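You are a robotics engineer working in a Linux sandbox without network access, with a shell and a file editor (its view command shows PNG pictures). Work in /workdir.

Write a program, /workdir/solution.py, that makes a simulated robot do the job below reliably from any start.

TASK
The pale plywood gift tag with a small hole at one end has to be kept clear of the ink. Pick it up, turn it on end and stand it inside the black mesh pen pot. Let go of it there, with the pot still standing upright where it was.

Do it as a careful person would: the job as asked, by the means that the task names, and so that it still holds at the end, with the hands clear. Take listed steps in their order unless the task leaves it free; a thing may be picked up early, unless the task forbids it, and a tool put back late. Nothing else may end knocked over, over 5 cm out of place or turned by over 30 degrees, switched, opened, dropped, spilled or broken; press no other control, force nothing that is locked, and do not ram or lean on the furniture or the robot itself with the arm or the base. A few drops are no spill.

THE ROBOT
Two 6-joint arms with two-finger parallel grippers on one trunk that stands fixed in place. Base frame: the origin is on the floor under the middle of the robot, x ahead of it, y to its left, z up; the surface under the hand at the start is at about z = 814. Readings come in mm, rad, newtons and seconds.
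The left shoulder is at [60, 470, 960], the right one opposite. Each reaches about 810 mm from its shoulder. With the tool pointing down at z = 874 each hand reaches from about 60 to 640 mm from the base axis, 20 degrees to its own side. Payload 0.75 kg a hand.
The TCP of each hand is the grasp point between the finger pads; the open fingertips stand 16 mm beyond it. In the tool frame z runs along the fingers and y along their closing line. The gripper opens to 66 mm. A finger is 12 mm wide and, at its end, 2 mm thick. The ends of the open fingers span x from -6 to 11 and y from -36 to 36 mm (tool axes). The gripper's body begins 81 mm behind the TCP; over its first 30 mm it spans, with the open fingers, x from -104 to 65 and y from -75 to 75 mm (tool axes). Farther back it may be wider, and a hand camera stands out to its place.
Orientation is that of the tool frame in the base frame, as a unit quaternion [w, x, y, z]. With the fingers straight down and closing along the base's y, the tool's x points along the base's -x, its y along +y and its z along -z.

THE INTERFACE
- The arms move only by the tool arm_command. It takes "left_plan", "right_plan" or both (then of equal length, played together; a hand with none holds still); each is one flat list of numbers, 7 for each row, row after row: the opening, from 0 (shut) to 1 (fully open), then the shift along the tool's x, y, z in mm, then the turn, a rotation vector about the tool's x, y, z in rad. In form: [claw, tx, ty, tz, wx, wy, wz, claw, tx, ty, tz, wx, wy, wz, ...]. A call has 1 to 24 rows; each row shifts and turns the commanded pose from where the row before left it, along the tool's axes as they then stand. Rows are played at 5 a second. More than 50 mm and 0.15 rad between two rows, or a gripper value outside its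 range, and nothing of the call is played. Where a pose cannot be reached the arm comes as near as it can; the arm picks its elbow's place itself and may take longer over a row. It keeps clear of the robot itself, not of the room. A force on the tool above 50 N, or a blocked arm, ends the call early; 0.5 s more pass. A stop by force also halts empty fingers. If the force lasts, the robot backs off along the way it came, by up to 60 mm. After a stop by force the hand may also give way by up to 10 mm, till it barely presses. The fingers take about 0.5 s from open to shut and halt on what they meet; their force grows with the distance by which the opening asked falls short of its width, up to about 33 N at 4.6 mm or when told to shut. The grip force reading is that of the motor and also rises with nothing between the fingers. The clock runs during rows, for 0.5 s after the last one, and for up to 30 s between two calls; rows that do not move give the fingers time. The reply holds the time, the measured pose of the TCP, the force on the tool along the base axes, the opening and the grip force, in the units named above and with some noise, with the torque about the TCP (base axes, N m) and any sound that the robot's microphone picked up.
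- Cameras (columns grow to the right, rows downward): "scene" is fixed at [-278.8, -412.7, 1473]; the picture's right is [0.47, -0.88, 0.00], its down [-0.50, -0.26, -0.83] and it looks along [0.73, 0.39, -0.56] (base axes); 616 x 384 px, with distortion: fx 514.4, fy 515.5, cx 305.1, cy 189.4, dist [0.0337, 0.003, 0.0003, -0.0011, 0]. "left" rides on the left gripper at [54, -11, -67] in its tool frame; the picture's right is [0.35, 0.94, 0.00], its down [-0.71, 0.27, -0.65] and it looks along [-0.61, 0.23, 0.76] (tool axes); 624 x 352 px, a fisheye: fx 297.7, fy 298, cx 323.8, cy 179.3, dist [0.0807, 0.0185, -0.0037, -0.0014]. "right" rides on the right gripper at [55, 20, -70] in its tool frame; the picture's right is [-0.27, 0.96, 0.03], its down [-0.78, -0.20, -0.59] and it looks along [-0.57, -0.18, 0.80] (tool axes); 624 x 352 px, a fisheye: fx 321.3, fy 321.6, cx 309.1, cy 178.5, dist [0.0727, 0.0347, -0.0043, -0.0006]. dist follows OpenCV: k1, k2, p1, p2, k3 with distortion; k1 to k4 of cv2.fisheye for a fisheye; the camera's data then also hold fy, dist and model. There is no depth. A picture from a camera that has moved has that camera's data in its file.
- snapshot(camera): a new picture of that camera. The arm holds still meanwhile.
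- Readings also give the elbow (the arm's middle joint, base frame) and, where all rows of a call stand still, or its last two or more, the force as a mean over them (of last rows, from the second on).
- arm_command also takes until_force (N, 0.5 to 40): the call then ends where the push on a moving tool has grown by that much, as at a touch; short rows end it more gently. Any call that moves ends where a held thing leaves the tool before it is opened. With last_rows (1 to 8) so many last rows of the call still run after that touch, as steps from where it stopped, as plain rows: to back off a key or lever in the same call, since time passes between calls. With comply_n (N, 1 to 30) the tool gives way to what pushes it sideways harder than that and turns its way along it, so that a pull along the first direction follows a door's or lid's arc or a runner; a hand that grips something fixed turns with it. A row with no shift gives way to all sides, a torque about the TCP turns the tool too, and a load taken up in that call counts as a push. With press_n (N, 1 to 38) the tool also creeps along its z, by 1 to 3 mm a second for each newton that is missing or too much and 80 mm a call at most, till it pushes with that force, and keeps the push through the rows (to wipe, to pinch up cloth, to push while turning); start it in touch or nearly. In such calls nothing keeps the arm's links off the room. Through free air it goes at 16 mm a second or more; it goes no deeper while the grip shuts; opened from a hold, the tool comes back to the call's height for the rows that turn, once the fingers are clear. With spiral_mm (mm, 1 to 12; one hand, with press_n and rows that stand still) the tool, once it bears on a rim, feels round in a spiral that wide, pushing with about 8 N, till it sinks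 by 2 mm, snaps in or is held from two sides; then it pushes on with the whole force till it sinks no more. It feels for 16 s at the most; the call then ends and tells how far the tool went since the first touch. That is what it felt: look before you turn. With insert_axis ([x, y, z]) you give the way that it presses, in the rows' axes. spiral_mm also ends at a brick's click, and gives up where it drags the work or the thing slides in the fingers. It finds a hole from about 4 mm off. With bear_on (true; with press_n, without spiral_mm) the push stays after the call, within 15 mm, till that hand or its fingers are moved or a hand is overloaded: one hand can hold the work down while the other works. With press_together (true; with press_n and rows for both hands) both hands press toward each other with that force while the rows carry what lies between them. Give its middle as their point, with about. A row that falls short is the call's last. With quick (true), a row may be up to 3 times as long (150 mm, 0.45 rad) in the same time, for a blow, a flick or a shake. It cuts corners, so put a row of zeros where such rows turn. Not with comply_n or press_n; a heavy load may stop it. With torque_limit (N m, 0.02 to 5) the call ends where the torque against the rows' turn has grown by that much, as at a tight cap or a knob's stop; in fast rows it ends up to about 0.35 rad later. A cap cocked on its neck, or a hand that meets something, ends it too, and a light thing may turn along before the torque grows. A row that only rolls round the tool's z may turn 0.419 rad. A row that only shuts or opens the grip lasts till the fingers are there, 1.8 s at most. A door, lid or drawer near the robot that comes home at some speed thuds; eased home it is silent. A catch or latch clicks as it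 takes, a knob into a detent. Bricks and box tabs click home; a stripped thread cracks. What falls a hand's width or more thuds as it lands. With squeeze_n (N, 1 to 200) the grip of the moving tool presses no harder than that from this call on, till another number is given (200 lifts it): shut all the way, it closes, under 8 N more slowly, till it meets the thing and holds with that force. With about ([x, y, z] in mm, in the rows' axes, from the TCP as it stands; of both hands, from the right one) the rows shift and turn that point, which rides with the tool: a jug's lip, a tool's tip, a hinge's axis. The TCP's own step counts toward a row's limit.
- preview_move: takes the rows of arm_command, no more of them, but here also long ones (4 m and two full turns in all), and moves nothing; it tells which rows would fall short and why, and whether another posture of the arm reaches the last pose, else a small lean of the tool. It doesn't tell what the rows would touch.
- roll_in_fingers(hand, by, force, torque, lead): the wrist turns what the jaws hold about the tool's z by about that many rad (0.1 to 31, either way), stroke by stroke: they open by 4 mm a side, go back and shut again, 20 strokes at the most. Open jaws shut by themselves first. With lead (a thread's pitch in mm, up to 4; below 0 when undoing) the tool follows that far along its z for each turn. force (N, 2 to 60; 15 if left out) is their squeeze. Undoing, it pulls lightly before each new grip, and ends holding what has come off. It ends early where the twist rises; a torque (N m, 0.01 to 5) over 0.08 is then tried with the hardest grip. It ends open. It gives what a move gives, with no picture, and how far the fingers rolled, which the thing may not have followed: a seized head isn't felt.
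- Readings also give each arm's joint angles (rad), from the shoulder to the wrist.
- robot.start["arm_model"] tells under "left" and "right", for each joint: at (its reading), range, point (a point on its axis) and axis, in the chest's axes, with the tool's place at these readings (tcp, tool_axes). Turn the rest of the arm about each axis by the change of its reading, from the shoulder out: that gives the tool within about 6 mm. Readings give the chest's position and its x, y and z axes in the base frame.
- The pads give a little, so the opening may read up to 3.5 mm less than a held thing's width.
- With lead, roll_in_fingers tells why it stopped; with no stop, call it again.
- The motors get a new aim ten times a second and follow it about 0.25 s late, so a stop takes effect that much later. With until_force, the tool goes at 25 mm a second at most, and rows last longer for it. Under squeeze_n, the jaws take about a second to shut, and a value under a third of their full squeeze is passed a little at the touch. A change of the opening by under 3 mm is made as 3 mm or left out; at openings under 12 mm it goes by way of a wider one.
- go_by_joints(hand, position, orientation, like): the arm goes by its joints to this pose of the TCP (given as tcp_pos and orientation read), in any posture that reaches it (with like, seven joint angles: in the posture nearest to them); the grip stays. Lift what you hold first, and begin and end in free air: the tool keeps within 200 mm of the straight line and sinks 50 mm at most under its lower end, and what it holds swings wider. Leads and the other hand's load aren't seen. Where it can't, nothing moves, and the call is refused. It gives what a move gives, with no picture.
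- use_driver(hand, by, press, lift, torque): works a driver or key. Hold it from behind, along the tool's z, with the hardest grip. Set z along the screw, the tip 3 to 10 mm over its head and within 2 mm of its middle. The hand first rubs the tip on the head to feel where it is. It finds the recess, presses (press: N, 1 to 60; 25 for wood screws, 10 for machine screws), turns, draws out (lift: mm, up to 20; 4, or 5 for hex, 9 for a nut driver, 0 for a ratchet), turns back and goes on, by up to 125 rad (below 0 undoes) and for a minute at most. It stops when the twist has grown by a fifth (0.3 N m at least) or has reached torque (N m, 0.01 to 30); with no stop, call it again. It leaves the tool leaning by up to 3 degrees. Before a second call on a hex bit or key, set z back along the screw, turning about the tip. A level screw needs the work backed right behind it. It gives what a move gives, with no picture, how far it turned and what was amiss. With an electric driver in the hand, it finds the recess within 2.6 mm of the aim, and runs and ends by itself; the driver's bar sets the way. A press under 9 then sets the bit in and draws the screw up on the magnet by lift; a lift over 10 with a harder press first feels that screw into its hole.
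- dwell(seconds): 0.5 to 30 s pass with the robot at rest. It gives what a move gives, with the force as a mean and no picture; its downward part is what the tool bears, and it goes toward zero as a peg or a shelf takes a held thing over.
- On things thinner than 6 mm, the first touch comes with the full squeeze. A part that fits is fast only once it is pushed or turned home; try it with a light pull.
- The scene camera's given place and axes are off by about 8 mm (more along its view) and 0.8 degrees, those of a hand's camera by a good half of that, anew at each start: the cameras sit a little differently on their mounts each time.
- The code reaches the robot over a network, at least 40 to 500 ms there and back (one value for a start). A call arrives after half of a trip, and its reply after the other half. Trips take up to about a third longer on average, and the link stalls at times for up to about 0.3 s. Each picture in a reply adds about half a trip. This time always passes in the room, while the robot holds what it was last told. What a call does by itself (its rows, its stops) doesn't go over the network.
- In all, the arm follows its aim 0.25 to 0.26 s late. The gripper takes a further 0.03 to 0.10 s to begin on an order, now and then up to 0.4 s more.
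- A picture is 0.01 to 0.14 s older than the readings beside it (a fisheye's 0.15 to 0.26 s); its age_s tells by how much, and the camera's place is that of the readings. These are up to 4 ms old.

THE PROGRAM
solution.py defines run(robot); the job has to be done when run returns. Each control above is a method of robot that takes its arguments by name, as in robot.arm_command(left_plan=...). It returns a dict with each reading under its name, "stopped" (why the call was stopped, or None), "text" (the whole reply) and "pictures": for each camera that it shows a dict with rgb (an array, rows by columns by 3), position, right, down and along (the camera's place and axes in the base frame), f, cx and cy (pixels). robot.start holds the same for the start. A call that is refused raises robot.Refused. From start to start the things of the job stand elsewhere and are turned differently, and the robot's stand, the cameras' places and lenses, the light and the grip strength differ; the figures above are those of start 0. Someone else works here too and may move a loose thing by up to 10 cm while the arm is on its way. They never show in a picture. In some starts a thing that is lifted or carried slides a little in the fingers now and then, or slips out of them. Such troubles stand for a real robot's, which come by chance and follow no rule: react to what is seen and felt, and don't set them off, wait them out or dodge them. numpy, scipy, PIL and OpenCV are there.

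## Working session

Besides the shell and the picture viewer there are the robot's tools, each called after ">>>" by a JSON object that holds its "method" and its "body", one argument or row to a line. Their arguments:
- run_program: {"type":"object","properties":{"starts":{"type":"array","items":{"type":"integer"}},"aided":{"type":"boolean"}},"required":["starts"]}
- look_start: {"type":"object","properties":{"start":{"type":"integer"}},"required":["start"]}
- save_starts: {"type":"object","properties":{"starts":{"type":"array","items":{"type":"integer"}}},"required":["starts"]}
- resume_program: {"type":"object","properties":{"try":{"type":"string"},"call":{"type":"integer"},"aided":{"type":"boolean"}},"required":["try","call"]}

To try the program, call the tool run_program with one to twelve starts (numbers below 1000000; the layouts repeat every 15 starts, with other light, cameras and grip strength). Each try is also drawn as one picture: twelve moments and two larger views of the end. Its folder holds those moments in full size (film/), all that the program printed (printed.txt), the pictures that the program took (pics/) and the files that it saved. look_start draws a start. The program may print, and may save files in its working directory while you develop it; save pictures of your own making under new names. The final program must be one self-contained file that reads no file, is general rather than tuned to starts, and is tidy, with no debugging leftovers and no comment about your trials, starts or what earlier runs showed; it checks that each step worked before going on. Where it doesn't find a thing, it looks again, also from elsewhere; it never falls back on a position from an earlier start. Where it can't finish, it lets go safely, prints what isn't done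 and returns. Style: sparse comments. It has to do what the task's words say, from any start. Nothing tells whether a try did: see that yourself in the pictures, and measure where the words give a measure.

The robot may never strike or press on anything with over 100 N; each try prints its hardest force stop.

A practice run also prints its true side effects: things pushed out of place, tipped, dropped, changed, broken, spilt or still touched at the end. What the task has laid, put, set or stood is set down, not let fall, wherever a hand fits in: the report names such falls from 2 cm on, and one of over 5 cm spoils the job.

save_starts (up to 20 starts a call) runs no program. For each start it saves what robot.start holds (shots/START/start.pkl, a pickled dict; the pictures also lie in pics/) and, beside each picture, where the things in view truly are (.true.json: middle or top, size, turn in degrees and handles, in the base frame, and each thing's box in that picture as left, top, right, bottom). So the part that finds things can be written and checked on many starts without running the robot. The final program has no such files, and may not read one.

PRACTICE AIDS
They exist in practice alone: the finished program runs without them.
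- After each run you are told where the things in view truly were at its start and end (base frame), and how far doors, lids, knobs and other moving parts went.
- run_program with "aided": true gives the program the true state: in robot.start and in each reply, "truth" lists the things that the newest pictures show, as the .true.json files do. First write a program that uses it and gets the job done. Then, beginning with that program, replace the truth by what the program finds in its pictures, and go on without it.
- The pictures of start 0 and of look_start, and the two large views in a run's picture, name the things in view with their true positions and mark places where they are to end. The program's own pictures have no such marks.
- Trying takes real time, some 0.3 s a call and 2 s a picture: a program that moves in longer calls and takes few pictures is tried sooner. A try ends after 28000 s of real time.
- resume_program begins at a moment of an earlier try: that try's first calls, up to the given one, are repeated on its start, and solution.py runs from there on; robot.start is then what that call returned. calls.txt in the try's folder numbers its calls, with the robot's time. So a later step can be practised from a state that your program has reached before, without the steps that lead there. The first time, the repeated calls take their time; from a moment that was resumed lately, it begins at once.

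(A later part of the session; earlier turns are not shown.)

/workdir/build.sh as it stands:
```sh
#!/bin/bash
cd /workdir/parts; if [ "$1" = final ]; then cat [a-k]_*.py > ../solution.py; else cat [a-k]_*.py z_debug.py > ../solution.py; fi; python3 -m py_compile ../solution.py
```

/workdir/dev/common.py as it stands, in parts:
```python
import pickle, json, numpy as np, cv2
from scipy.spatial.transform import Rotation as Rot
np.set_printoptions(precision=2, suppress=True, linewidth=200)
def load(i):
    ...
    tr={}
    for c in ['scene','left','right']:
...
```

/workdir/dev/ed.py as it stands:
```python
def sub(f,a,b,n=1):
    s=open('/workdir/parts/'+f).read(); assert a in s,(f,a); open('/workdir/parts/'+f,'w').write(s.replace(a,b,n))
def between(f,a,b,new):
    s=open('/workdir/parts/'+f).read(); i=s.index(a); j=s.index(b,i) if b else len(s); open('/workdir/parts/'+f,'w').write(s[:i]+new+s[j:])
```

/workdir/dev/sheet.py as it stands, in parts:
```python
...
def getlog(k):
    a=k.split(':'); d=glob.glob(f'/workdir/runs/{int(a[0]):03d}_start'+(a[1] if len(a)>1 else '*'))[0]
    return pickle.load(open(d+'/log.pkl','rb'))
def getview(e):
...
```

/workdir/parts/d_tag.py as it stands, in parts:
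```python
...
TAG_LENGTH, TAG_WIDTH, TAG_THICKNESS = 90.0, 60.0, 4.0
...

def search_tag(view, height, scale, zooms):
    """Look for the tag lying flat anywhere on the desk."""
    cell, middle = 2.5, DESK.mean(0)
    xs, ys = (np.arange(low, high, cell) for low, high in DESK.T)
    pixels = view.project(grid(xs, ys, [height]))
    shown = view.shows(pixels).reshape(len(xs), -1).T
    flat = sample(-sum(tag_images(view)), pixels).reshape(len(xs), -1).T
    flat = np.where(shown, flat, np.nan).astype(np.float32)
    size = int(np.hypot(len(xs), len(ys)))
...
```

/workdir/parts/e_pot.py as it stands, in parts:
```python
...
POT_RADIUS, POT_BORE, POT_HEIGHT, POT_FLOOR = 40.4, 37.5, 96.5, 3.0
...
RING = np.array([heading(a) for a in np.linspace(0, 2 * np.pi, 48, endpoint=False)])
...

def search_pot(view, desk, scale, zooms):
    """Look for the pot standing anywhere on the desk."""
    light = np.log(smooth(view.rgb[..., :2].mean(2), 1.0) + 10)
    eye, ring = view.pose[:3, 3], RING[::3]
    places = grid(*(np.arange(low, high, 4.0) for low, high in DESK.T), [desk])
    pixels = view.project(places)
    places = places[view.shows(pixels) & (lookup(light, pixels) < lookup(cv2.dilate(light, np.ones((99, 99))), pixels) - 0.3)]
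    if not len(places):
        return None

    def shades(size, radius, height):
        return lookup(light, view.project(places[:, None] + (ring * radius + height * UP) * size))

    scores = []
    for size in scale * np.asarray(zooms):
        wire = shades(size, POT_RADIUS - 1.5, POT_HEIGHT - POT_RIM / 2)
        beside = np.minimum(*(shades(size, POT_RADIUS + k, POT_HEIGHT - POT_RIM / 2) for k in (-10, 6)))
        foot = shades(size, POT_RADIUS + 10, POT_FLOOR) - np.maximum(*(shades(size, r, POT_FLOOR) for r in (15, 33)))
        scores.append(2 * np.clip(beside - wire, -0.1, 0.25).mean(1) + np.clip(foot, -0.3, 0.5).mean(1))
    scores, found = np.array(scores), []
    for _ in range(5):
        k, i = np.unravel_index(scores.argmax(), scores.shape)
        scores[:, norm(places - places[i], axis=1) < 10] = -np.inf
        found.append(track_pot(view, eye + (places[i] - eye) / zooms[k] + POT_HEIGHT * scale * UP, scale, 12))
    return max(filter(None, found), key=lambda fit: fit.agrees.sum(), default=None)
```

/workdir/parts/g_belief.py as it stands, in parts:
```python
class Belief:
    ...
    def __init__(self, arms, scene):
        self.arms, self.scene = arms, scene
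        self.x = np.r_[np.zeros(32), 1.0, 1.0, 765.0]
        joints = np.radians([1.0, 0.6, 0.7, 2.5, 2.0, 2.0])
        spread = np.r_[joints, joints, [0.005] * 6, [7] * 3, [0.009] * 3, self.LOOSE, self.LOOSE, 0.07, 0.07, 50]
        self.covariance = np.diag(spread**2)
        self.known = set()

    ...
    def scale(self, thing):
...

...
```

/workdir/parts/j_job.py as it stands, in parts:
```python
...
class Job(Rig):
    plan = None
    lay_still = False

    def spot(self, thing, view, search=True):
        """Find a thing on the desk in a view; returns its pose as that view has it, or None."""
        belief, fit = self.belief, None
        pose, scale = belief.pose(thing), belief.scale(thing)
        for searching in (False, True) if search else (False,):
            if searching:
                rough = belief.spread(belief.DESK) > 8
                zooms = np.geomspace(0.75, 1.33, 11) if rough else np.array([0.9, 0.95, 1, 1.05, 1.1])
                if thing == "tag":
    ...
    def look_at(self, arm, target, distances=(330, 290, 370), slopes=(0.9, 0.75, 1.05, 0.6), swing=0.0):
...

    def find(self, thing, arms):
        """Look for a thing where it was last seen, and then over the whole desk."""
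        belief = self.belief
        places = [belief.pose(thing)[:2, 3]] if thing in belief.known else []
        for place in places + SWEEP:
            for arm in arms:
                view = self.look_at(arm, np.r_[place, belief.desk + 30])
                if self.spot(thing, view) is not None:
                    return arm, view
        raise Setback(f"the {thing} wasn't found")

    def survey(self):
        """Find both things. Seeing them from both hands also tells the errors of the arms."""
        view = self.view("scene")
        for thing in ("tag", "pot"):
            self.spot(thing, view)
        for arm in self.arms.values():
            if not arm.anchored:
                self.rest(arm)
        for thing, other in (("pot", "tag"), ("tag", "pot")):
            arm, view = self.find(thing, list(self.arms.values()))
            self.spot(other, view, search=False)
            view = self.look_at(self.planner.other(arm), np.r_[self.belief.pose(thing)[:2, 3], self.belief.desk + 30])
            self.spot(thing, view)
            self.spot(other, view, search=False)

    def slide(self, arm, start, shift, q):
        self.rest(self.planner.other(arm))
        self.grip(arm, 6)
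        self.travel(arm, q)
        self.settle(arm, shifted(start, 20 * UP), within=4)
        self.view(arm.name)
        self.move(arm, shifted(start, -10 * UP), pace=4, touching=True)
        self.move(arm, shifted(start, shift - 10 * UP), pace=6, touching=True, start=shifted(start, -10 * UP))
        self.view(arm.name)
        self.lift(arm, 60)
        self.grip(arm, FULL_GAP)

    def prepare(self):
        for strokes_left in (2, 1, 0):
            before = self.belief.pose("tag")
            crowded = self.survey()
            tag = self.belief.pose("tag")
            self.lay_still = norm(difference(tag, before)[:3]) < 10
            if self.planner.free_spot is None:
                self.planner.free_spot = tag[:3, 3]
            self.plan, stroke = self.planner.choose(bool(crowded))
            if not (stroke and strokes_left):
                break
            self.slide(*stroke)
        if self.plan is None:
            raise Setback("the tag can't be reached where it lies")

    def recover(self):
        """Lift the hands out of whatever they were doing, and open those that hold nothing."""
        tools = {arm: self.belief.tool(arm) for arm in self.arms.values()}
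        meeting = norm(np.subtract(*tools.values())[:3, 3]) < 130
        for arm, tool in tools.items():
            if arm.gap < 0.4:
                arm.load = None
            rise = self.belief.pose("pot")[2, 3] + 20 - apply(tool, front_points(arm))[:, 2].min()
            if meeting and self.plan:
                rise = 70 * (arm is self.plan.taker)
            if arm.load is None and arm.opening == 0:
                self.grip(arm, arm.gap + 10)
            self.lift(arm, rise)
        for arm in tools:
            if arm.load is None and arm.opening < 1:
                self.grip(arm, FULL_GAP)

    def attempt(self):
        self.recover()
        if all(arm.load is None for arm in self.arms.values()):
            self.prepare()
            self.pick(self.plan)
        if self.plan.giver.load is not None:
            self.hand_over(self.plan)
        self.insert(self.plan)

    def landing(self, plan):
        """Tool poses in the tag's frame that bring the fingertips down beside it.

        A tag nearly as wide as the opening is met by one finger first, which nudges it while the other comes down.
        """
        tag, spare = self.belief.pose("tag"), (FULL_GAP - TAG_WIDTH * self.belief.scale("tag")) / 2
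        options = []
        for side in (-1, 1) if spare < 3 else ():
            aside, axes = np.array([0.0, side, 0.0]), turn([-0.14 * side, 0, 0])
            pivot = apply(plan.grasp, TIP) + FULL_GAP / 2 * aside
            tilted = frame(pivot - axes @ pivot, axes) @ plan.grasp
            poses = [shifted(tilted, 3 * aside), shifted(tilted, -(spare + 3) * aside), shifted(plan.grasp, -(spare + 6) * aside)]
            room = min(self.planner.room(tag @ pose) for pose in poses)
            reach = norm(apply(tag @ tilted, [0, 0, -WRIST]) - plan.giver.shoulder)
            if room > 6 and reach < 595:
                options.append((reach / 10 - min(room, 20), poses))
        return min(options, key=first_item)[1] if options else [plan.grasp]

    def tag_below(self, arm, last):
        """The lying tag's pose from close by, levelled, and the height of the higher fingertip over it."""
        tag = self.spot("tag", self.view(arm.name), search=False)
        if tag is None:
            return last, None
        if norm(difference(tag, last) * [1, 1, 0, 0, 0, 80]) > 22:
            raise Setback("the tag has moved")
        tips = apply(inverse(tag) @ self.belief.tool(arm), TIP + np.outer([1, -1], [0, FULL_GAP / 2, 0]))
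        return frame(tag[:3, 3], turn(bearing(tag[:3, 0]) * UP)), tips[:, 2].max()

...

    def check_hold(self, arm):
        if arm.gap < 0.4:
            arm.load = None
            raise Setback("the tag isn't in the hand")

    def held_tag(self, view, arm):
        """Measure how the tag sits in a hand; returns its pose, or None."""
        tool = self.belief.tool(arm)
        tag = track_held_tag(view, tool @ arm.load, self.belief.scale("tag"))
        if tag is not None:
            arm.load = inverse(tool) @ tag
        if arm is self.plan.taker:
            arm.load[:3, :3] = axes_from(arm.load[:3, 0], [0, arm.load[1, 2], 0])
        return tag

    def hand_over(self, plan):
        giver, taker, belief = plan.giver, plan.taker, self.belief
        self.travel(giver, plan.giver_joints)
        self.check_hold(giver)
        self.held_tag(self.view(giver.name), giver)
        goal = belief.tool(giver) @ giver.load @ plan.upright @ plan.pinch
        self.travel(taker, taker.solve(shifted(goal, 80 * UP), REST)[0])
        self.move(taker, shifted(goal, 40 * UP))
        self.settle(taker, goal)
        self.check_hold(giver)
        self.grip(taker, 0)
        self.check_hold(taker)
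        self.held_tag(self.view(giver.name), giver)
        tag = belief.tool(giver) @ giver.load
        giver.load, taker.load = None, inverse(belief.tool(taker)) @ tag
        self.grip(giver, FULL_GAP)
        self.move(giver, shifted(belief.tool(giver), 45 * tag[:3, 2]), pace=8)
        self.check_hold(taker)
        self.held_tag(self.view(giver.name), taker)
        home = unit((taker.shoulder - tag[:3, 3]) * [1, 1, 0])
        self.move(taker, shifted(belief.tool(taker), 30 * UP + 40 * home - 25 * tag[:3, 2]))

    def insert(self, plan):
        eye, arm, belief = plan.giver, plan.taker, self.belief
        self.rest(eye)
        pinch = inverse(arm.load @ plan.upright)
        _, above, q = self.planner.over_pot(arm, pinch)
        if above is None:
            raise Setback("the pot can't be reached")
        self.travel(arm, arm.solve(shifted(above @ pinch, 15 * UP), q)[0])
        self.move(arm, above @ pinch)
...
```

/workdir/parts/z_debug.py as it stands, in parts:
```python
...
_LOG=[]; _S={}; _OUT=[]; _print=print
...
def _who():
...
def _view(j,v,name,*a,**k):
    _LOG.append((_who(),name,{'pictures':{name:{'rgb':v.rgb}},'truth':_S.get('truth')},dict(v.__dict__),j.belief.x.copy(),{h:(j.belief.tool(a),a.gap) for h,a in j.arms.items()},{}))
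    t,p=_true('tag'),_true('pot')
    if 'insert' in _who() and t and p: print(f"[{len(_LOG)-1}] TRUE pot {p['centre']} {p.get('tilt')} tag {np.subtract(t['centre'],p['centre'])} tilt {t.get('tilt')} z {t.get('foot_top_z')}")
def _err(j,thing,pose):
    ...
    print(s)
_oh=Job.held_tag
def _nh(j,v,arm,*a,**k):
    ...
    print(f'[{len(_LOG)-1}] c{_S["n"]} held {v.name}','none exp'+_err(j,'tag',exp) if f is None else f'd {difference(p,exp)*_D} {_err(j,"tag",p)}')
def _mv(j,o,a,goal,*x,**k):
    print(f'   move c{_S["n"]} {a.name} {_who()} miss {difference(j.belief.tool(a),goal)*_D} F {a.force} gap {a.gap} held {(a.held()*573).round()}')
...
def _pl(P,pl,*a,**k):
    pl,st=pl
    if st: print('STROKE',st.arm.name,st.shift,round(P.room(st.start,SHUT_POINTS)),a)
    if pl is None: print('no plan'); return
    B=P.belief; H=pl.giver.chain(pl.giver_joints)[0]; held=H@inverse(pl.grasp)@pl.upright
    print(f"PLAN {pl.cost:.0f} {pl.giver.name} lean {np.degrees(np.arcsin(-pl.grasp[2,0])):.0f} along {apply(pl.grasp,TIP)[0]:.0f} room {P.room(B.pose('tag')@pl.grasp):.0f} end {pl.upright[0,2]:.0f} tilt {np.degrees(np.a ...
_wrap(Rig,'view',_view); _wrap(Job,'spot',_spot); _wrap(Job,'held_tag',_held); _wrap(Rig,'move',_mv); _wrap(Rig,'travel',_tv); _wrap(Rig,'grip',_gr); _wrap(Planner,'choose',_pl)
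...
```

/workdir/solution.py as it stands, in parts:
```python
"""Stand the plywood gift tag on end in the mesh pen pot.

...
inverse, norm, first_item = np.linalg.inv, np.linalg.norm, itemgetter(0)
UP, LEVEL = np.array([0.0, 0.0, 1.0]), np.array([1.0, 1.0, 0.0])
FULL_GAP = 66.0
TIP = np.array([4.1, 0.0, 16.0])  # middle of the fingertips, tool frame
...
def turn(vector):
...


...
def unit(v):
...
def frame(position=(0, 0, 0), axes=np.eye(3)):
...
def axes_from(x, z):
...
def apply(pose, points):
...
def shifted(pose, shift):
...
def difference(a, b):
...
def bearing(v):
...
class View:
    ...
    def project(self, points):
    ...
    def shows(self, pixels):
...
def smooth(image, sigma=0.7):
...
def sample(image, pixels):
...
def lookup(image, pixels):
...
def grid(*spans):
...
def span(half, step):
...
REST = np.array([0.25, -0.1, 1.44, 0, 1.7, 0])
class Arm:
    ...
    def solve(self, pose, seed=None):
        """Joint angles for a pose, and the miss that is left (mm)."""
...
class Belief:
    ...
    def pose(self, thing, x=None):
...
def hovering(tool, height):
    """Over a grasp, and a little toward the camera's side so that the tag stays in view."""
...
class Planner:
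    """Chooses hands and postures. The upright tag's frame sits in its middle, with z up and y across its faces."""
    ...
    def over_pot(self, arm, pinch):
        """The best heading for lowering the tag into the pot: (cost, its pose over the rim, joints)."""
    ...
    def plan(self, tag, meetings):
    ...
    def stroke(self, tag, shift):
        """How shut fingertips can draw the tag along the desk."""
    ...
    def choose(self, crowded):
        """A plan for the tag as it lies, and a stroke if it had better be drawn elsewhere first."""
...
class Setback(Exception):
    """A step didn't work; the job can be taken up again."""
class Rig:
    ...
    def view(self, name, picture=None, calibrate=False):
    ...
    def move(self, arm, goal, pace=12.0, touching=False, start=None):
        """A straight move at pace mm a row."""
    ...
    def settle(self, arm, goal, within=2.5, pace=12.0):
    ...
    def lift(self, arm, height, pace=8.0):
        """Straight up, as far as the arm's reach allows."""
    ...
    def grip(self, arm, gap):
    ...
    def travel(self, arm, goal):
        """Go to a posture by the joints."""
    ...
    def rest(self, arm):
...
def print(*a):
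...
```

```bash
cd /workdir; cut -c1-190 runs/016_start1/dbg.txt | grep -v "look_at\|survey\|spot pot" 
```

```text
[0] c1 spot tag scene [399.9  25.1 794.9] sc 1.028 err [-0.1 -3.9  5.9] tilt 0 yaw -22.0
[1] c7 spot tag left none
[2] c9 spot tag right [399.2  25.5 792.5] sc 1.029 err [-0.8 -3.5  3.5] tilt 0 yaw -22.0
[3] c11 spot tag left [401.4  27.8 790.3] sc 1.032 err [ 1.4 -1.3  1.3] tilt 0 yaw -22.0
[4] c13 spot tag right [400.8  28.5 791.7] sc 1.030 err [ 0.8 -0.5  2.7] tilt 0 yaw -22.0
PLAN 3 left lean 6 along 0 room 27 end 1 tilt 24 at [ 35.  -0. 155.] pinch 10 offs [ 0.7  0.   0.1 -2.6 -0.7  0.5  0.9 -0.1 -0.3 -1.7 -1.2 -1.8]
   travel c14 t34.9 right attempt/pick miss [-0.1 -0.4 -0.5 -0.   0.2 -0. ] gap 65.9 held [ -1. -16.  -5.  -1.  -0.   2.]
   travel c15 t38.2 left attempt/pick miss [-0.   0.3  0.5  0.2 -0.4 -0.6] gap 65.9 held [ 2. -4. -8. -2.  2.  5.]
   move c16 left attempt/pick miss [0.2 0.8 0.5 0.1 0.2 0.6] F [-1.4  2.1  3.9] gap 65.9 held [-0. -5. -2. -3. -5.  1.]
[5] c17 spot tag left [399.8  29.8 789.9] sc 1.032 err [-0.2  0.7  0.9] tilt 0 yaw -22.0 tips [-12.8  33.1  64.1] [-12.1 -32.8  63.2]
   move c18 left attempt/pick miss [ 0.1  0.6 -0.8  0.2 -0.3 -0.1] F [ 3.6 -6.   6.1] gap 65.9 held [-1. -4.  0.  3. -3. -2.]
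[6] c19 spot tag left none
   move c20 left attempt/pick miss [ 0.4 -0.4  1.2  0.  -0.3 -0.1] F [ 3.1 -4.8  6.4] gap 65.9 held [-2. -3.  1.  5. -2. -3.]
[7] c21 spot tag left none
   move c22 left attempt/pick miss [ 0.1  0.2  6.3 -0.1  0.4  0. ] F [ 6.9 -6.6 17.5] gap 65.9 held [ -0.   2.   4.   1. -13.  -1.]
   move c23 left attempt/pick miss [ 3.6  6.6  6.9 -0.1  0.2  0.7] F [-14.3  23.1  11.8] gap 65.9 held [  8.   9. -12.  -0.   1.   2.]
   move c24 left attempt/pick miss [ 3.7  2.2 10.3 -0.7 -0.1  0.1] F [-11.7  20.8  11.2] gap 65.3 held [ 6. 10. -7. -1.  2.  6.]
[8] c25 spot tag left none
grip c26 left to 0.0: 0.0 force 16.7
setback: the tag isn't in the hand
grip c27 left to 10.0: 9.9 force 0.0
   move c28 left attempt/recover miss [-2.9  2.9 -7.8  0.8  1.4  0.2] F [-1.9  2.7 -8.6] gap 9.9 held [  1. -27.  -9.  -2.   0.  -2.]
grip c29 left to 66.0: 65.8 force 0.1
[9] c30 spot tag scene [359.9  -4.9 786.5] sc 1.032 err [-2.1  0.1 -2.5] tilt 0 yaw -10.0
[10] c32 spot tag left none
[11] c34 spot tag right [360.5  -5.7 792.3] sc 1.032 err [-1.5 -0.7  3.3] tilt 0 yaw -10.0
[12] c36 spot tag left [362.8  -4.1 790.7] sc 1.031 err [0.8 0.9 1.7] tilt 0 yaw -10.0
[13] c38 spot tag right [361.6  -3.9 789.2] sc 1.031 err [-0.4  1.1  0.2] tilt 0 yaw -10.0
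PLAN 3 left lean 12 along 0 room 29 end 1 tilt 24 at [ 74.  32. 157.] pinch 10 offs [ 0.8 -0.   0.2 -2.8 -0.3  0.8  1.3  0.1 -0.3 -1.8 -1.4 -1.6]
   travel c39 t86.6 right attempt/pick miss [ 0.1  1.6 -0.  -0.3 -0.1  0.2] gap 65.9 held [ -1. -17.  -8.  -1.   1.   1.]
   travel c40 t90.5 left attempt/pick miss [-0.1  0.2  0.5  0.4  0.3 -0.7] gap 65.8 held [ 1. -3. -7. -2. -1.  3.]
   move c41 left attempt/pick miss [ 1.7 -0.9  1.3 -0.1 -0.3  0.1] F [-3.5  6.4  3.6] gap 65.8 held [ -1.  -4.   2.   0. -10.   2.]
[14] c42 spot tag left [362.1  -3.4 790. ] sc 1.031 err [0.1 1.5 1. ] tilt 0 yaw -10.0 tips [-11.1  31.9  62.9] [-10.9 -33.9  62.7]
   move c43 left attempt/pick miss [-1.1 -0.8 -4.6  0.   0.2  0.2] F [ 13.6 -20.9  -4.4] gap 65.8 held [ -2. -28.   2.   2.  -6.  -4.]
[15] c44 spot tag left [361.8  -3.1 789.8] sc 1.031 err [-0.2  1.9  0.8] tilt 0 yaw -10.0 tips [-0.8 34.6 22.9] [ -0.6 -30.6  31.9]
   move c45 left attempt/pick miss [-0.1 -1.3  6.6 -0.7 -0.4 -0.1] F [ 3.3 -4.3  5.9] gap 65.8 held [-3. -1. -1. -1. -4. -3.]
   move c46 left attempt/pick miss [ 0.9  1.5 -1.   0.3  0.2  0. ] F [-11.1  17.1   1.8] gap 65.8 held [-1. -2. -9. -1.  3. -2.]
[16] c47 spot tag left [362.3  -3.2 789.7] sc 1.031 err [0.3 1.8 0.7] tilt 0 yaw -10.0 tips [-0.  37.6  7. ] [ -0.  -27.7  15.7]
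   move c48 left attempt/pick miss [ 0.2 -0.6  6.9 -0.3 -0.2 -0.2] F [ 4.6 -7.3 16. ] gap 65.9 held [ 0.  6. -1. -1. -7.  3.]
   move c49 left attempt/pick miss [ 3.5  3.2  5.8  0.2 -0.1  0.1] F [-12.3  22.4   8.1] gap 65.9 held [ 5.  5. -9.  0. -5.  4.]
   move c50 left attempt/pick miss [ 3.9  2.2  5.9 -0.1 -0.1  0.1] F [-12.2  24.1   6.9] gap 64.8 held [ 5.  4. -9. -1. -2.  5.]
[17] c51 spot tag left [362.1  -6.2 788.2] sc 1.033 err [ 0.1  2.8 -0.8] tilt 0 yaw -10.0 tips [ 3.7 30.8 -2.6] [  3.6 -34.   -2.6]
grip c52 left to 0.0: 60.6 force 22.6
   move c53 left attempt/pick miss [0.1 1.5 0.7 0.  0.1 0.2] F [-1.4  0.7 -8.4] gap 60.6 held [  2. -27. -12.   1.   2.  -2.]
   travel c55 t123.9 left attempt/hand_over miss [-0.  -0.1 -0.4 -0.3  0.5 -0.1] gap 60.6 held [ 2.  2. -8.  4. -3. -1.]
[18] c56 held left d [ 3.   3.  -9.3  0.1  0.  -0. ] err [ 1.7  4.7 -0.2] tilt 89 yaw -126.0
   travel c57 t129.3 right attempt/hand_over miss [-0.2  0.6 -0.1  0.4  0.2 -0.3] gap 65.9 held [ 4. -4. -7. -2. -5.  2.]
   move c58 right attempt/hand_over miss [ 0.1  2.1 -2.  -0.  -0.1  0. ] F [17.3 20.7  5.2] gap 65.9 held [  2. -27.   0.  -3.  -3.   3.]
   move c59 right attempt/hand_over miss [ 0.7  0.9  1.2  0.2 -0.2 -0. ] F [3.  2.6 6. ] gap 65.9 held [-1. -5.  3. -1. -2.  0.]
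grip c60 right to 0.0: 3.0 force 22.7
[19] c61 held left d [ 0.2 -0.1  0.2 -0.5 -0.6 -0.8] err [ 1.9  4.5 -0. ] tilt 90 yaw -129.0
grip c62 left to 66.0: 65.9 force 0.1
   move c63 left attempt/hand_over miss [ 1.7 -2.4  8.4 -1.  -0.3 -0. ] F [  7.6  -9.7 -11. ] gap 65.9 held [  3. -19.  -1.   3.  -6.  -1.]
[20] c64 held left d [ 0.4  0.4  0.  -0.   0.2  0.1] err [2.8 5.  0.2] tilt 90 yaw -129.0
   move c65 right attempt/hand_over miss [-0.3 -0.2 -0.5 -0.2  0.2 -0. ] F [10.9 13.7  0.2] gap 3.0 held [ -1. -28.   3.  -1.  -1.   0.]
   travel c67 t152.8 left attempt/insert miss [ 0.1 -0.5 -0.1  0.  -0.1 -0.2] gap 65.9 held [  2. -14.  -8.  -0.   1.   1.]
   travel c68 t155.7 right attempt/insert miss [ 0.1 -0.6  1.4 -0.2 -0.8  0. ] gap 3.0 held [ -2.   1. -18.  -1.   7.   2.]
   move c69 right attempt/insert miss [ 1.6  1.6  3.   0.1 -0.2 -0.2] F [3.3 3.6 7.3] gap 3.0 held [-2. -4.  4.  3. -4. -1.]
[21] TRUE pot [471.0, -103.0, 835.0] 0 tag [  0.   1. 129.] tilt 90 z [918.0, 1011.0]
[21] c71 held left d [-1.7 -0.4  1.3  0.3 -0.2  3.2] err [1.3 2.6 0.6] tilt 90 yaw 179.0
   move c72 right attempt/insert miss [-0.1 -1.3 -2.7  0.   0.3  0.1] F [3.4 3.8 6.2] gap 3.0 held [-0. -4. -2.  0. -0.  0.]
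[22] TRUE pot [471.0, -103.0, 835.0] 0 tag [ -1.  -1. 104.] tilt 90 z [892.0, 985.0]
[22] c73 held left d [-0.9  0.9  0.8  0.1 -0.8  2.8] err [1.  3.7 0. ] tilt 90 yaw 60.0
   move c74 right attempt/insert miss [ 0.5  0.9  1.3  0.1 -0.1 -0.1] F [-0.4 -0.8  2.7] gap 3.0 held [ 3. -5.  2. -3. -2.  1.]
[23] TRUE pot [471.0, -103.0, 835.0] 0 tag [ 0.  0. 72.] tilt 90 z [861.0, 954.0]
   move c76 right attempt/insert miss [ 1.7  2.3  5.4  0.4 -0.4 -0.1] F [11.2  9.5 12.4] gap 3.0 held [-1. -3.  6.  0. -4. -1.]
[24] TRUE pot [471.0, -103.0, 835.0] 0 tag [3. 1. 0.] tilt 90 z [789.0, 881.0]
grip c78 right to 10.0: 10.1 force 0.1
[25] TRUE pot [471.0, -103.0, 835.0] 0 tag [3. 0. 0.] tilt 89 z [789.0, 881.0]
   move c80 right attempt/insert miss [ 3.3  1.4  9.6  0.5 -0.5 -0.1] F [-1.6 -1.8 -8.1] gap 10.1 held [  1. -27.  -5.   0.  -1.   0.]
   travel c81 t183.8 right attempt/insert miss [ 0.1 -1.   1.7 -0.1 -0.4 -0.3] gap 10.1 held [  0. -17.   1.   1.   3.   3.]
[26] TRUE pot [471.0, -103.0, 835.0] 0 tag [3. 0. 0.] tilt 90 z [789.0, 881.0]
   travel c83 t189.1 left attempt/insert miss [-0.2 -1.4  0.2  0.2 -0.5 -0.1] gap 65.9 held [ -0. -14.  -2.  -1.   2.   0.]
```

View /workdir/runs/016_start0/film.png

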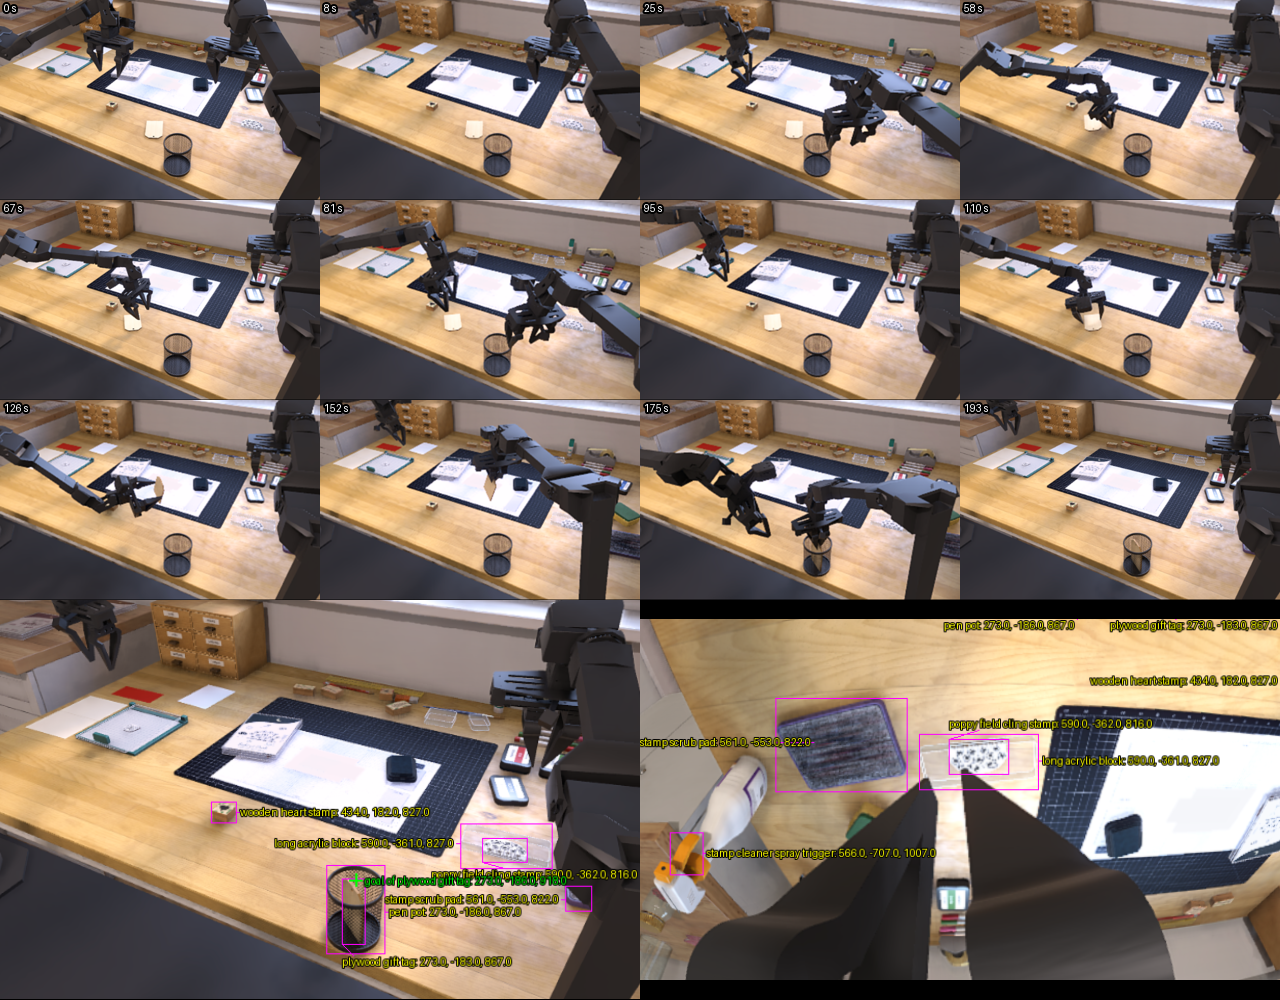

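```bash
cd /workdir/dev; python3 sheet.py 0.7 16:0 5,6,24 16:1 5,6,7,26 16:11 14,15,16,17
```

```text
(no output)
```

View /workdir/pics/sheet.png

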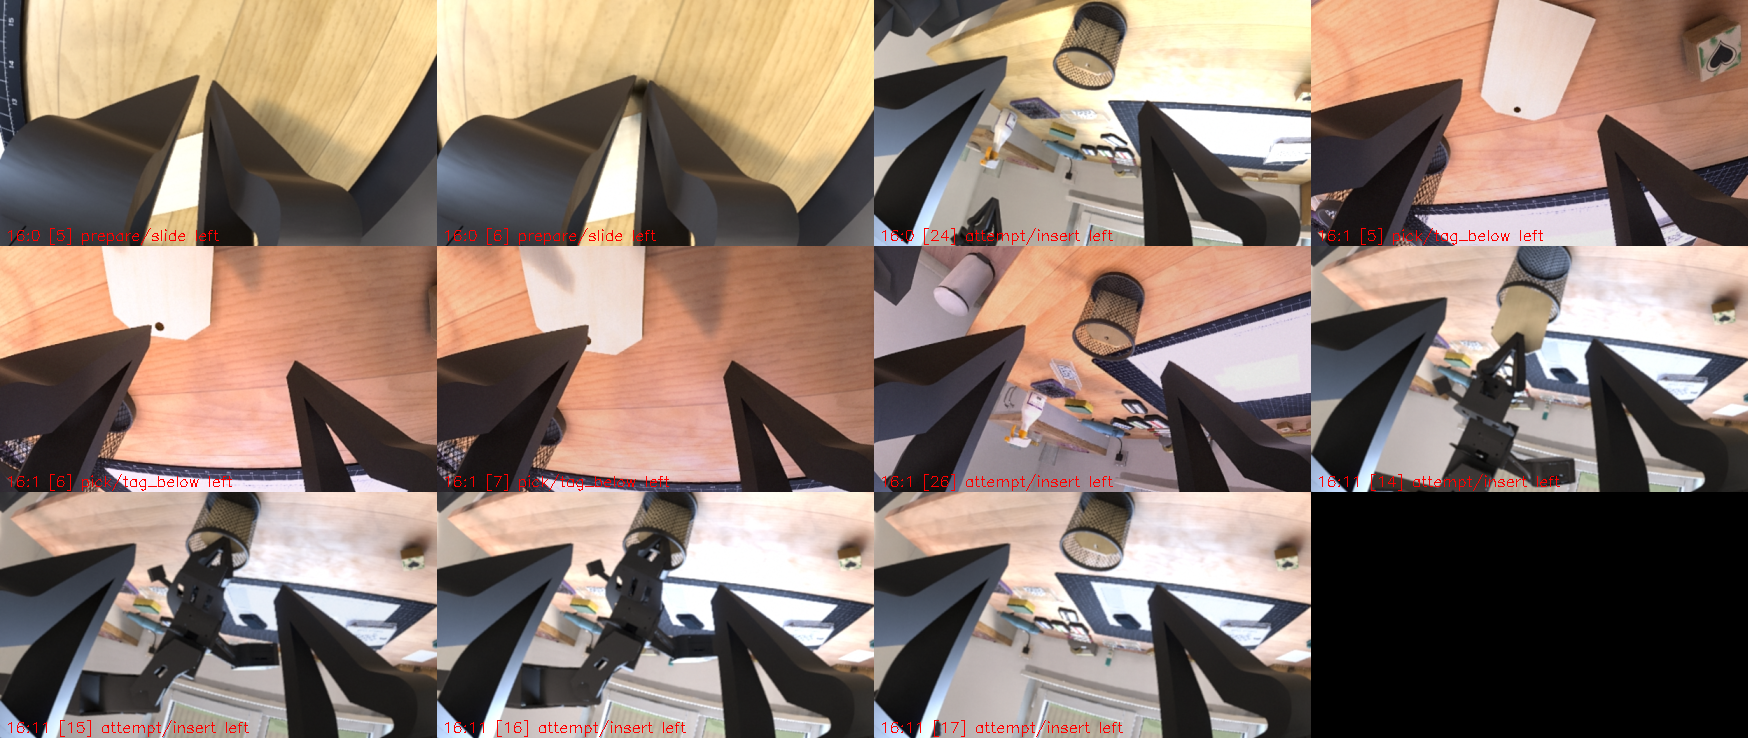

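```bash
cd /workdir/dev; cat > t_clut.py <<'E'
from sheet import *
from solution import *
import builtins; print=builtins.print
def clutter(view, pose, scale):
    edges = norm(np.gradient(np.log(smooth(view.rgb, 1.0) + 20), axis=(0, 1)), axis=(0, 3))
    out=[]
    for side in (-1,1):
        pixels = view.project(apply(pose, grid(span(30, 2), side*np.arange(38,57,2), [-4]) * scale))
        e=lookup(edges,pixels)[view.shows(pixels)]
        out.append(np.percentile(e,92) if len(e)>100 else np.nan)
    return out
A=[];Bb=[]
rng=np.random.default_rng(0)
for d in sorted(glob.glob('/workdir/runs/01[126]_*')):
    L=pickle.load(open(d+'/log.pkl','rb')); r=[];r2=[]
    ang=rng.uniform(0,7,6); al=rng.uniform(-25,25,6); gap=rng.uniform(2,15,6)
    for e in L[3:5]:
        v=getview(e); tr={t['name']:t for t in e[2]['truth']}
        if 'plywood gift tag' not in tr: continue
        x=e[4]; sc=x[32]; pose=frame([x[24],x[25],x[26]+x[34]+4*sc],turn(x[27]*UP))
        r.append(clutter(v,pose,sc))
        if 'wooden heart stamp' in tr:
            c=np.array(tr['wooden heart stamp']['centre']); c[2]=pose[2,3]
            r2.append([clutter(v,frame(c-turn(a*UP)@[l,30*sc+15+g,0],turn(a*UP)),sc)[1] for a,l,g in zip(ang,al,gap)])
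    print(d[-11:],(np.array(r).ravel()*100).round(),(np.array(r2).ravel()*100).round())
E
OMP_NUM_THREADS=1 python3 t_clut.py
```

```text
/011_start0 [3. 5. 5. 3.] [35. 42. 36. 46. 45. 32. 31. 17. 16. 19. 18. 19.]
/011_start1 [7. 3. 4. 3.] [33. 35. 39. 38. 34. 28. 33. 23. 12. 12. 34. 43.]
/011_start2 [4. 6. 3. 4.] [nan nan nan  9. nan nan 25. 11. 14. 12. nan 13.]
/011_start5 [ 3.  5. 14.  5.] [30. 29. 22. 30. 30. 25. 11. 36.  8. 11. 34. 11.]
/012_start0 [4. 5. 4. 4.] [21. 35. 22. 15. 39. 34. 17. 14. 17. 25. 18.  6.]
012_start10 [ 5.  2.  7. 39.] [25. 20. 29. 27. 27. 24.  9.  8. 11. 10. 12.  8.]
012_start11 [8. 2. 7. 2.] [23. 31. 24. 23. 28. 24. 16. 28. 40. 13. 30. 15.]
012_start12 [6. 4. 5. 4.] [26. 41. 40. 40. 18. 38. 19. 35. 47. 33. 34. 47.]
012_start13 [ 4. 21.  8.  3.] [11. 29. 28. 28. 28. 26. 27.  9.  5. 10. 20.  8.]
012_start14 [ 5.  4.  4. 12.] [19. 33. 16. 38. 31. 28. 41. nan  8. nan 21. nan]
/012_start3 [ 4. 17.  3.  4.] [34. 29. 31. 31. 34. 30. 11. 19. 16. 28. 22. 31.]
/012_start4 [7. 4. 5. 5.] [34. 26. 32. 35. 29. 30. 21. 48. 13. 53. 32. 29.]
/012_start6 [ 3.  6.  3. 12.] [ 7. nan nan nan nan nan 16. 10. 11. 12. 20. 42.]
/012_start7 [ 4.  3. 17.  3.] [23. 16. 26. 26. 21. 26. 25. 52. 27. 14. 34. 28.]
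/012_start8 [ 3.  2.  4. 16.] [nan nan nan nan nan nan 20.  8. 44. 17. 11. 47.]
/012_start9 [3. 3. 4. 3.] [nan nan nan nan nan nan 11.  8. 11. 20.  9. 11.]
/016_start0 [ 3. 12.  4.  3.] [31. 43. 50. 39. 31. 19. 35. 21. 14. 17. 26. 28.]
/016_start1 [8. 3. 3. 3.] [28. 32. 35. 38. 36. 42. 31. 10. 16. 28. 16. 17.]
016_start11 [6. 2. 8. 2.] [22. 21. 32. 31. 24. 22. 29. 31. 42. 21. 24. 24.]
016_start12 [6. 4. 5. 4.] [25. 16. 16. 33. 38. 28. 32. 32. 32. 26. 32. 47.]
```

```bash
cd /workdir/dev; cat > edit1.py <<'E'
from ed import *
sub('d_tag.py','def search_tag(','''def clutter(view, pose, scale):
    """How sharp the edges are on the desk beside each long side of the tag; a middling figure where it isn't seen."""
    edges = norm(np.gradient(np.log(smooth(view.rgb, 1.0) + 20), axis=(0, 1)), axis=(0, 3))
    strips = [view.project(apply(pose, grid(span(30, 2), side * np.arange(38, 57, 2), [-TAG_THICKNESS]) * scale)) for side in (-1, 1)]
    seen = [lookup(edges, pixels)[view.shows(pixels)] for pixels in strips]
    return np.array([np.percentile(values, 92) if len(values) > 100 else 0.08 for values in seen])


def search_tag(''')
sub('e_pot.py','def search_pot(','''def pale_share(view, pot, scale):
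    """The share of the pot's black floor, as seen through its mouth, that something pale covers."""
    eye, depth = apply(inverse(pot), view.pose[:3, 3]) / scale, POT_HEIGHT - POT_FLOOR
    floor = grid(span(32, 1), span(32, 1), [-depth])
    mouth = floor + (eye - floor) * depth / (eye[2] + depth)
    open_to_view = np.maximum(norm(floor[:, :2], axis=1), norm(mouth[:, :2], axis=1)) < 32
    pixels = view.project(apply(pot, floor[open_to_view] * scale))
    red = smooth(view.rgb[..., 0])
    shades = sample(red, pixels)[view.shows(pixels)]
    wire = np.median(sample(red, view.project(apply(pot, RING * (POT_RADIUS + POT_BORE) / 2 * scale))))
    desk = np.median(sample(red, view.project(apply(pot, (RING * 2 * POT_RADIUS - POT_HEIGHT * UP) * scale))))
    return np.mean(shades > wire + 0.25 * (desk - wire)) if len(shades) > 200 else 0.0


def search_pot(''')
sub('g_belief.py','''        self.arms, self.scene = arms, scene
''','''        self.arms, self.scene = arms, scene
        self.reset()

    def reset(self):
''')
sub('j_job.py','''    plan = None
    lay_still = False
''','''    plan = None
    handed_over = False
    tag_confirmed = pot_confirmed = False  # lost from a close view, then found again at the same place
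''')
sub('j_job.py','''        raise Setback(f"the {thing} wasn't found")''','''        if all(arm.load is None for arm in self.arms.values()):
            belief.reset()
        raise Setback(f"the {thing} wasn't found")''')
between('j_job.py','    def survey(self):','    def recover(self):','''    def survey(self):
        """Find both things, and tell whether anything lies close beside the tag.

        Seeing them from both hands also shows the errors of the arms.
        """
        view = self.view("scene")
        for thing in ("tag", "pot"):
            self.spot(thing, view)
        for arm in self.arms.values():
            if not arm.anchored:
                self.rest(arm)
        for thing, other in (("pot", "tag"), ("tag", "pot")):
            arm, first = self.find(thing, list(self.arms.values()))
            self.spot(other, first, search=False)
            second = self.look_at(self.planner.other(arm), np.r_[self.belief.pose(thing)[:2, 3], self.belief.desk + 30])
            self.spot(thing, second)
            self.spot(other, second, search=False)
        edges = [clutter(view, self.belief.pose("tag"), self.belief.scale("tag")) for view in (first, second)]
        return np.prod(edges, axis=0).max() > 0.011

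    def slide(self, arm, start, shift, q):
        """Draw the tag along the desk under the fingertips."""
        self.rest(self.planner.other(arm))
        self.grip(arm, 6)
        self.travel(arm, q)
        self.settle(arm, shifted(start, 20 * UP), within=4)
        expected = self.belief.pose("tag")
        self.check_unmoved(self.spot("tag", self.view("scene")), expected)
        pressed = shifted(start, -10 * UP)
        self.move(arm, pressed, pace=4, touching=True)
        self.view(arm.name)
        self.move(arm, shifted(pressed, shift), pace=6, touching=True, start=pressed)
        self.view(arm.name)
        self.lift(arm, 60)
        self.recover()

    def prepare(self):
        for strokes_left in (2, 1, 0):
            before = self.belief.pose("tag")
            crowded = self.survey()
            tag = self.belief.pose("tag")
            self.tag_confirmed = norm(difference(tag, before)[:3]) < 10
            if self.planner.free_spot is None:
                self.planner.free_spot = tag[:3, 3]
            self.plan, stroke = self.planner.choose(crowded)
            if not (stroke and strokes_left):
                break
            self.slide(*stroke)
        if self.plan is None:
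            raise Setback("the tag can't be reached where it lies")

''')
between('j_job.py','    def attempt(self):','    def landing(','')
between('j_job.py','    def tag_below(','    def check_hold(','''    def check_unmoved(self, tag, expected):
        if tag is not None and norm(difference(tag, expected) * [1, 1, 0, 0, 0, 80]) > 22:
            raise Setback("the tag has moved")

    def tag_below(self, arm, expected, needed=True):
        """The lying tag's pose from close by, levelled, and whether both fingertips are down beside it."""
        tag = self.spot("tag", self.view(arm.name), search=False)
        self.check_unmoved(tag, expected)
        if tag is None:
            if needed and not self.tag_confirmed:
                raise Setback("the tag isn't seen where it was")
            return expected, True
        tips = apply(inverse(tag) @ self.belief.tool(arm), TIP + np.outer([1, -1], [0, FULL_GAP / 2, 0]))
        return frame(tag[:3, 3], turn(bearing(tag[:3, 0]) * UP)), tips[:, 2].max() < -1

    def pick(self, plan):
        arm, belief = plan.giver, self.belief
        self.rest(plan.taker)
        tag = belief.pose("tag")
        self.travel(arm, arm.solve(hovering(tag @ plan.grasp, 90), plan.grasp_joints)[0])
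        self.settle(arm, hovering(tag @ plan.grasp, 65), within=4)
        tag, _ = self.tag_below(arm, tag)
        landing = self.landing(plan)
        for _ in range(4):
            for height in (30, 11):
                self.settle(arm, shifted(tag @ landing[0], height * UP), within=4)
                tag, _ = self.tag_below(arm, tag)
            pressed = [shifted(tag @ pose, -6 * UP) for pose in landing]
            for start, goal in zip([None] + pressed, pressed):
                self.move(arm, goal, pace=3 if start is None else 1.5, touching=True, start=start)
            tag, down = self.tag_below(arm, tag, needed=False)
            if down:
                break
            self.lift(arm, 50)
        else:
            raise Setback("the fingers didn't come down beside the tag")
        self.grip(arm, 0)
        if abs(arm.gap - TAG_WIDTH * belief.scale("tag")) > 8:
            raise Setback("the fingers missed the tag's edges")
        arm.load = inverse(plan.grasp)
        self.lift(arm, 70)
        self.check_hold(arm)

''')
between('j_job.py','    def held_tag(',None,'''    def held_tag(self, view, arm):
        """Measure how the tag sits in a hand; returns its pose."""
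        tool = self.belief.tool(arm)
        for reach in (12, 24):
            tag = track_held_tag(view, tool @ arm.load, self.belief.scale("tag"), reach)
            if tag is not None:
                arm.load = inverse(tool) @ tag
                break
        if arm is self.plan.taker:
            arm.load[:3, :3] = axes_from(arm.load[:3, 0], [0, arm.load[1, 2], 0])
        return tool @ arm.load

    def hand_over(self, plan):
        giver, taker, belief = plan.giver, plan.taker, self.belief
        self.travel(giver, plan.giver_joints)
        self.check_hold(giver)
        goal = self.held_tag(self.view(giver.name), giver) @ plan.upright @ plan.pinch
        self.travel(taker, taker.solve(shifted(goal, 80 * UP), REST)[0])
        self.move(taker, shifted(goal, 40 * UP))
        self.settle(taker, self.held_tag(self.view(giver.name), giver) @ plan.upright @ plan.pinch)
        self.check_hold(giver)
        self.grip(taker, 0)
        self.check_hold(taker)
        tag = self.held_tag(self.view(giver.name), giver)
        giver.load, taker.load, self.handed_over = None, inverse(belief.tool(taker)) @ tag, True
        self.grip(giver, FULL_GAP)
        self.move(giver, shifted(belief.tool(giver), 45 * tag[:3, 2]), pace=8)
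        self.check_hold(taker)
        self.held_tag(self.view(giver.name), taker)
        home = unit((taker.shoulder - tag[:3, 3]) * LEVEL)
        self.move(taker, shifted(belief.tool(taker), 30 * UP + 40 * home - 25 * tag[:3, 2]))

    def watch_pot(self, eye, above):
        """Turn the free hand's camera on the pot and on the face of the tag above it."""
        rim = self.belief.pose("pot")[:3, 3]
        normal = above[:3, 1] * np.sign(above[:3, 1] @ (rim - eye.shoulder))
        return self.look_at(eye, rim - 10 * UP, (300, 340, 380), (0.65, 0.8, 0.5), bearing(normal) - bearing(rim - eye.shoulder))

    def pot_below(self, plan, view, expected):
        """The middle of the pot's rim, if it still stands under the tag."""
        pot = self.spot("pot", view)
        if pot is None and not self.pot_confirmed:
            self.rest(plan.taker)
            self.find("pot", [plan.giver])
            self.pot_confirmed = norm(self.belief.pose("pot")[:3, 3] - expected) < 8
            raise Setback("the pot wasn't seen under the tag")
        rim = expected if pot is None else pot[:3, 3]
        if norm(rim - expected) > 20:
            raise Setback("the pot has moved")
        return rim

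    def insert(self, plan):
        eye, arm, belief = plan.giver, plan.taker, self.belief
        self.rest(eye)
        pinch = inverse(arm.load @ plan.upright)
        _, above, q = self.planner.over_pot(arm, pinch)
        if above is None:
            raise Setback("the pot can't be reached")
        self.travel(arm, arm.solve(shifted(above @ pinch, 15 * UP), q)[0])
        self.move(arm, above @ pinch)
        self.check_hold(arm)
        half, depth = TAG_LENGTH / 2 * belief.scale("tag"), (POT_HEIGHT - POT_FLOOR) * belief.scale("pot")
        rim = belief.pose("pot")[:3, 3]
        for stage, height in enumerate((10, -25, -depth - 5)):
            if stage < 2:
                view = self.view(eye.name) if stage else self.watch_pot(eye, above)
                rim = self.pot_below(plan, view, rim)
                self.held_tag(view, arm)
            goal = frame(rim + (half + height) * UP, above[:3, :3]) @ inverse(arm.load @ plan.upright)
            self.move(arm, goal, pace=6, touching=height < 0)
            self.check_hold(arm)
            if belief.tool(arm)[2, 3] - goal[2, 3] > 17:
                raise Setback("the tag caught on the pot")
        self.grip(arm, 10)
        arm.load = None
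        self.lift(arm, 70, pace=6)
        self.rest(arm)

    def tag_in_pot(self):
        """Look down into the upright pot."""
        for arm in sorted(self.arms.values(), key=lambda arm: -arm.gap):
            if "pot" not in self.belief.known:
                self.find("pot", [arm])
            if arm.opening < 1:
                self.grip(arm, FULL_GAP)
            self.rest(self.planner.other(arm))
            view = self.look_at(arm, self.belief.pose("pot")[:3, 3] - 30 * UP, (270, 310, 240), (1.25, 1.15, 1.35, 1.05))
            pot = self.spot("pot", view)
            if pot is not None and pale_share(view, pot, self.belief.scale("pot")) > 0.08:
                return True
        return False

    def attempt(self):
        """Take the job up from whatever state it is in."""
        self.recover()
        if all(arm.load is None for arm in self.arms.values()):
            if self.handed_over and self.tag_in_pot():
                return
            self.prepare()
            self.pick(self.plan)
        if self.plan.giver.load is not None:
            self.hand_over(self.plan)
        self.insert(self.plan)
        if not self.tag_in_pot():
            raise Setback("the tag isn't seen standing in the upright pot")

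    def put_back(self, arm):
        """Set a held tag down where it was taken from."""
        tag = self.belief.pose("tag")
        if arm is self.plan.taker:
            middle = np.r_[tag[:2, 3], self.belief.desk + TAG_LENGTH / 2 * self.belief.scale("tag")]
            tag = frame(middle, turn(bearing(middle - arm.shoulder) * UP)) @ inverse(self.plan.upright)
        tool = tag @ inverse(arm.load)
        self.rest(self.planner.other(arm))
        self.travel(arm, arm.solve(shifted(tool, 70 * UP), REST)[0])
        self.move(arm, shifted(tool, -4 * UP), pace=5, touching=True)
        self.grip(arm, arm.gap + 10)
        arm.load = None
        self.lift(arm, 70)

    def withdraw(self):
        for arm in sorted(self.arms.values(), key=lambda arm: arm.load is None):
            try:
                self.recover()
                if arm.load is not None:
                    self.put_back(arm)
                self.rest(arm)
            except (Setback, self.robot.Refused) as trouble:
                print(f"The {arm.name} hand couldn't be withdrawn: {trouble}")


def run(robot):
    job = Job(robot)
    for _ in range(ATTEMPTS):
        try:
            job.attempt()
            print("The tag stands in the pen pot.")
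            break
        except (Setback, robot.Refused) as trouble:
            print("Setback:", trouble)
    else:
        print("Not done: the tag isn't known to stand in the pen pot.")
    job.withdraw()
''')
sub('j_job.py','SWEEP =','ATTEMPTS = 9\nSWEEP =')
between('z_debug.py','_oh=Job.held_tag','def _mv(','''_oth=track_held_tag
def track_held_tag(*a,**k):
    _S['fit']=_oth(*a,**k); _S['reach']=a[-1]; return _S['fit']
_ops=pale_share
def pale_share(v,pot,sc):
    r=_ops(v,pot,sc); _OUT.append(f'PALE {r:.2f}'); _LOG[-1][-1]['pot']=pot; return r
_oh=Job.held_tag
def _nh(j,v,arm,*a,**k):
    _S['exp']=j.belief.tool(arm)@arm.load; return _oh(j,v,arm,*a,**k)
Job.held_tag=_nh
def _held(j,f,v,arm,*a,**k):
    f=_S['fit']; exp=_S['exp']; _LOG[-1][-1]['expected']=exp; _LOG[-1][-1]['fit']=f
    p=f
    print(f'[{len(_LOG)-1}] c{_S["n"]} held {v.name} r{_S["reach"]}','none exp'+_err(j,'tag',exp) if f is None else f'd {difference(p,exp)*_D} {_err(j,"tag",p)}')
''')
sub('z_debug.py',"if 'insert' in _who() and t and p:","if any(w in _who() for w in ('insert','_pot','slide')) and t and p:")
sub('z_debug.py',"offs {B.x[:12]*57.3}","crowd {a} offs {B.x[:12]*57.3}")
E
python3 edit1.py; cd ..; ./build.sh; cat >> solution.py <<'E'

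_oc=Planner.choose
def _force(P,crowded):
    _S['k']=_S.get('k',0)+1
    pl,st=_oc(P,crowded)
    if _S['k']<=2:
        tag=P.belief.pose('tag'); away=unit((tag-P.belief.pose('pot'))[:3,3]*LEVEL)
        back=(P.free_spot-tag[:3,3])*LEVEL
        st=P.stroke(tag, back if norm(back)>25 else np.array([60.,0,0]))
        print('FORCED',st and (st.arm.name,st.shift,st.start[:3,2]))
    return pl,st
Planner.choose=_force
E
```

```text
(no output)
```

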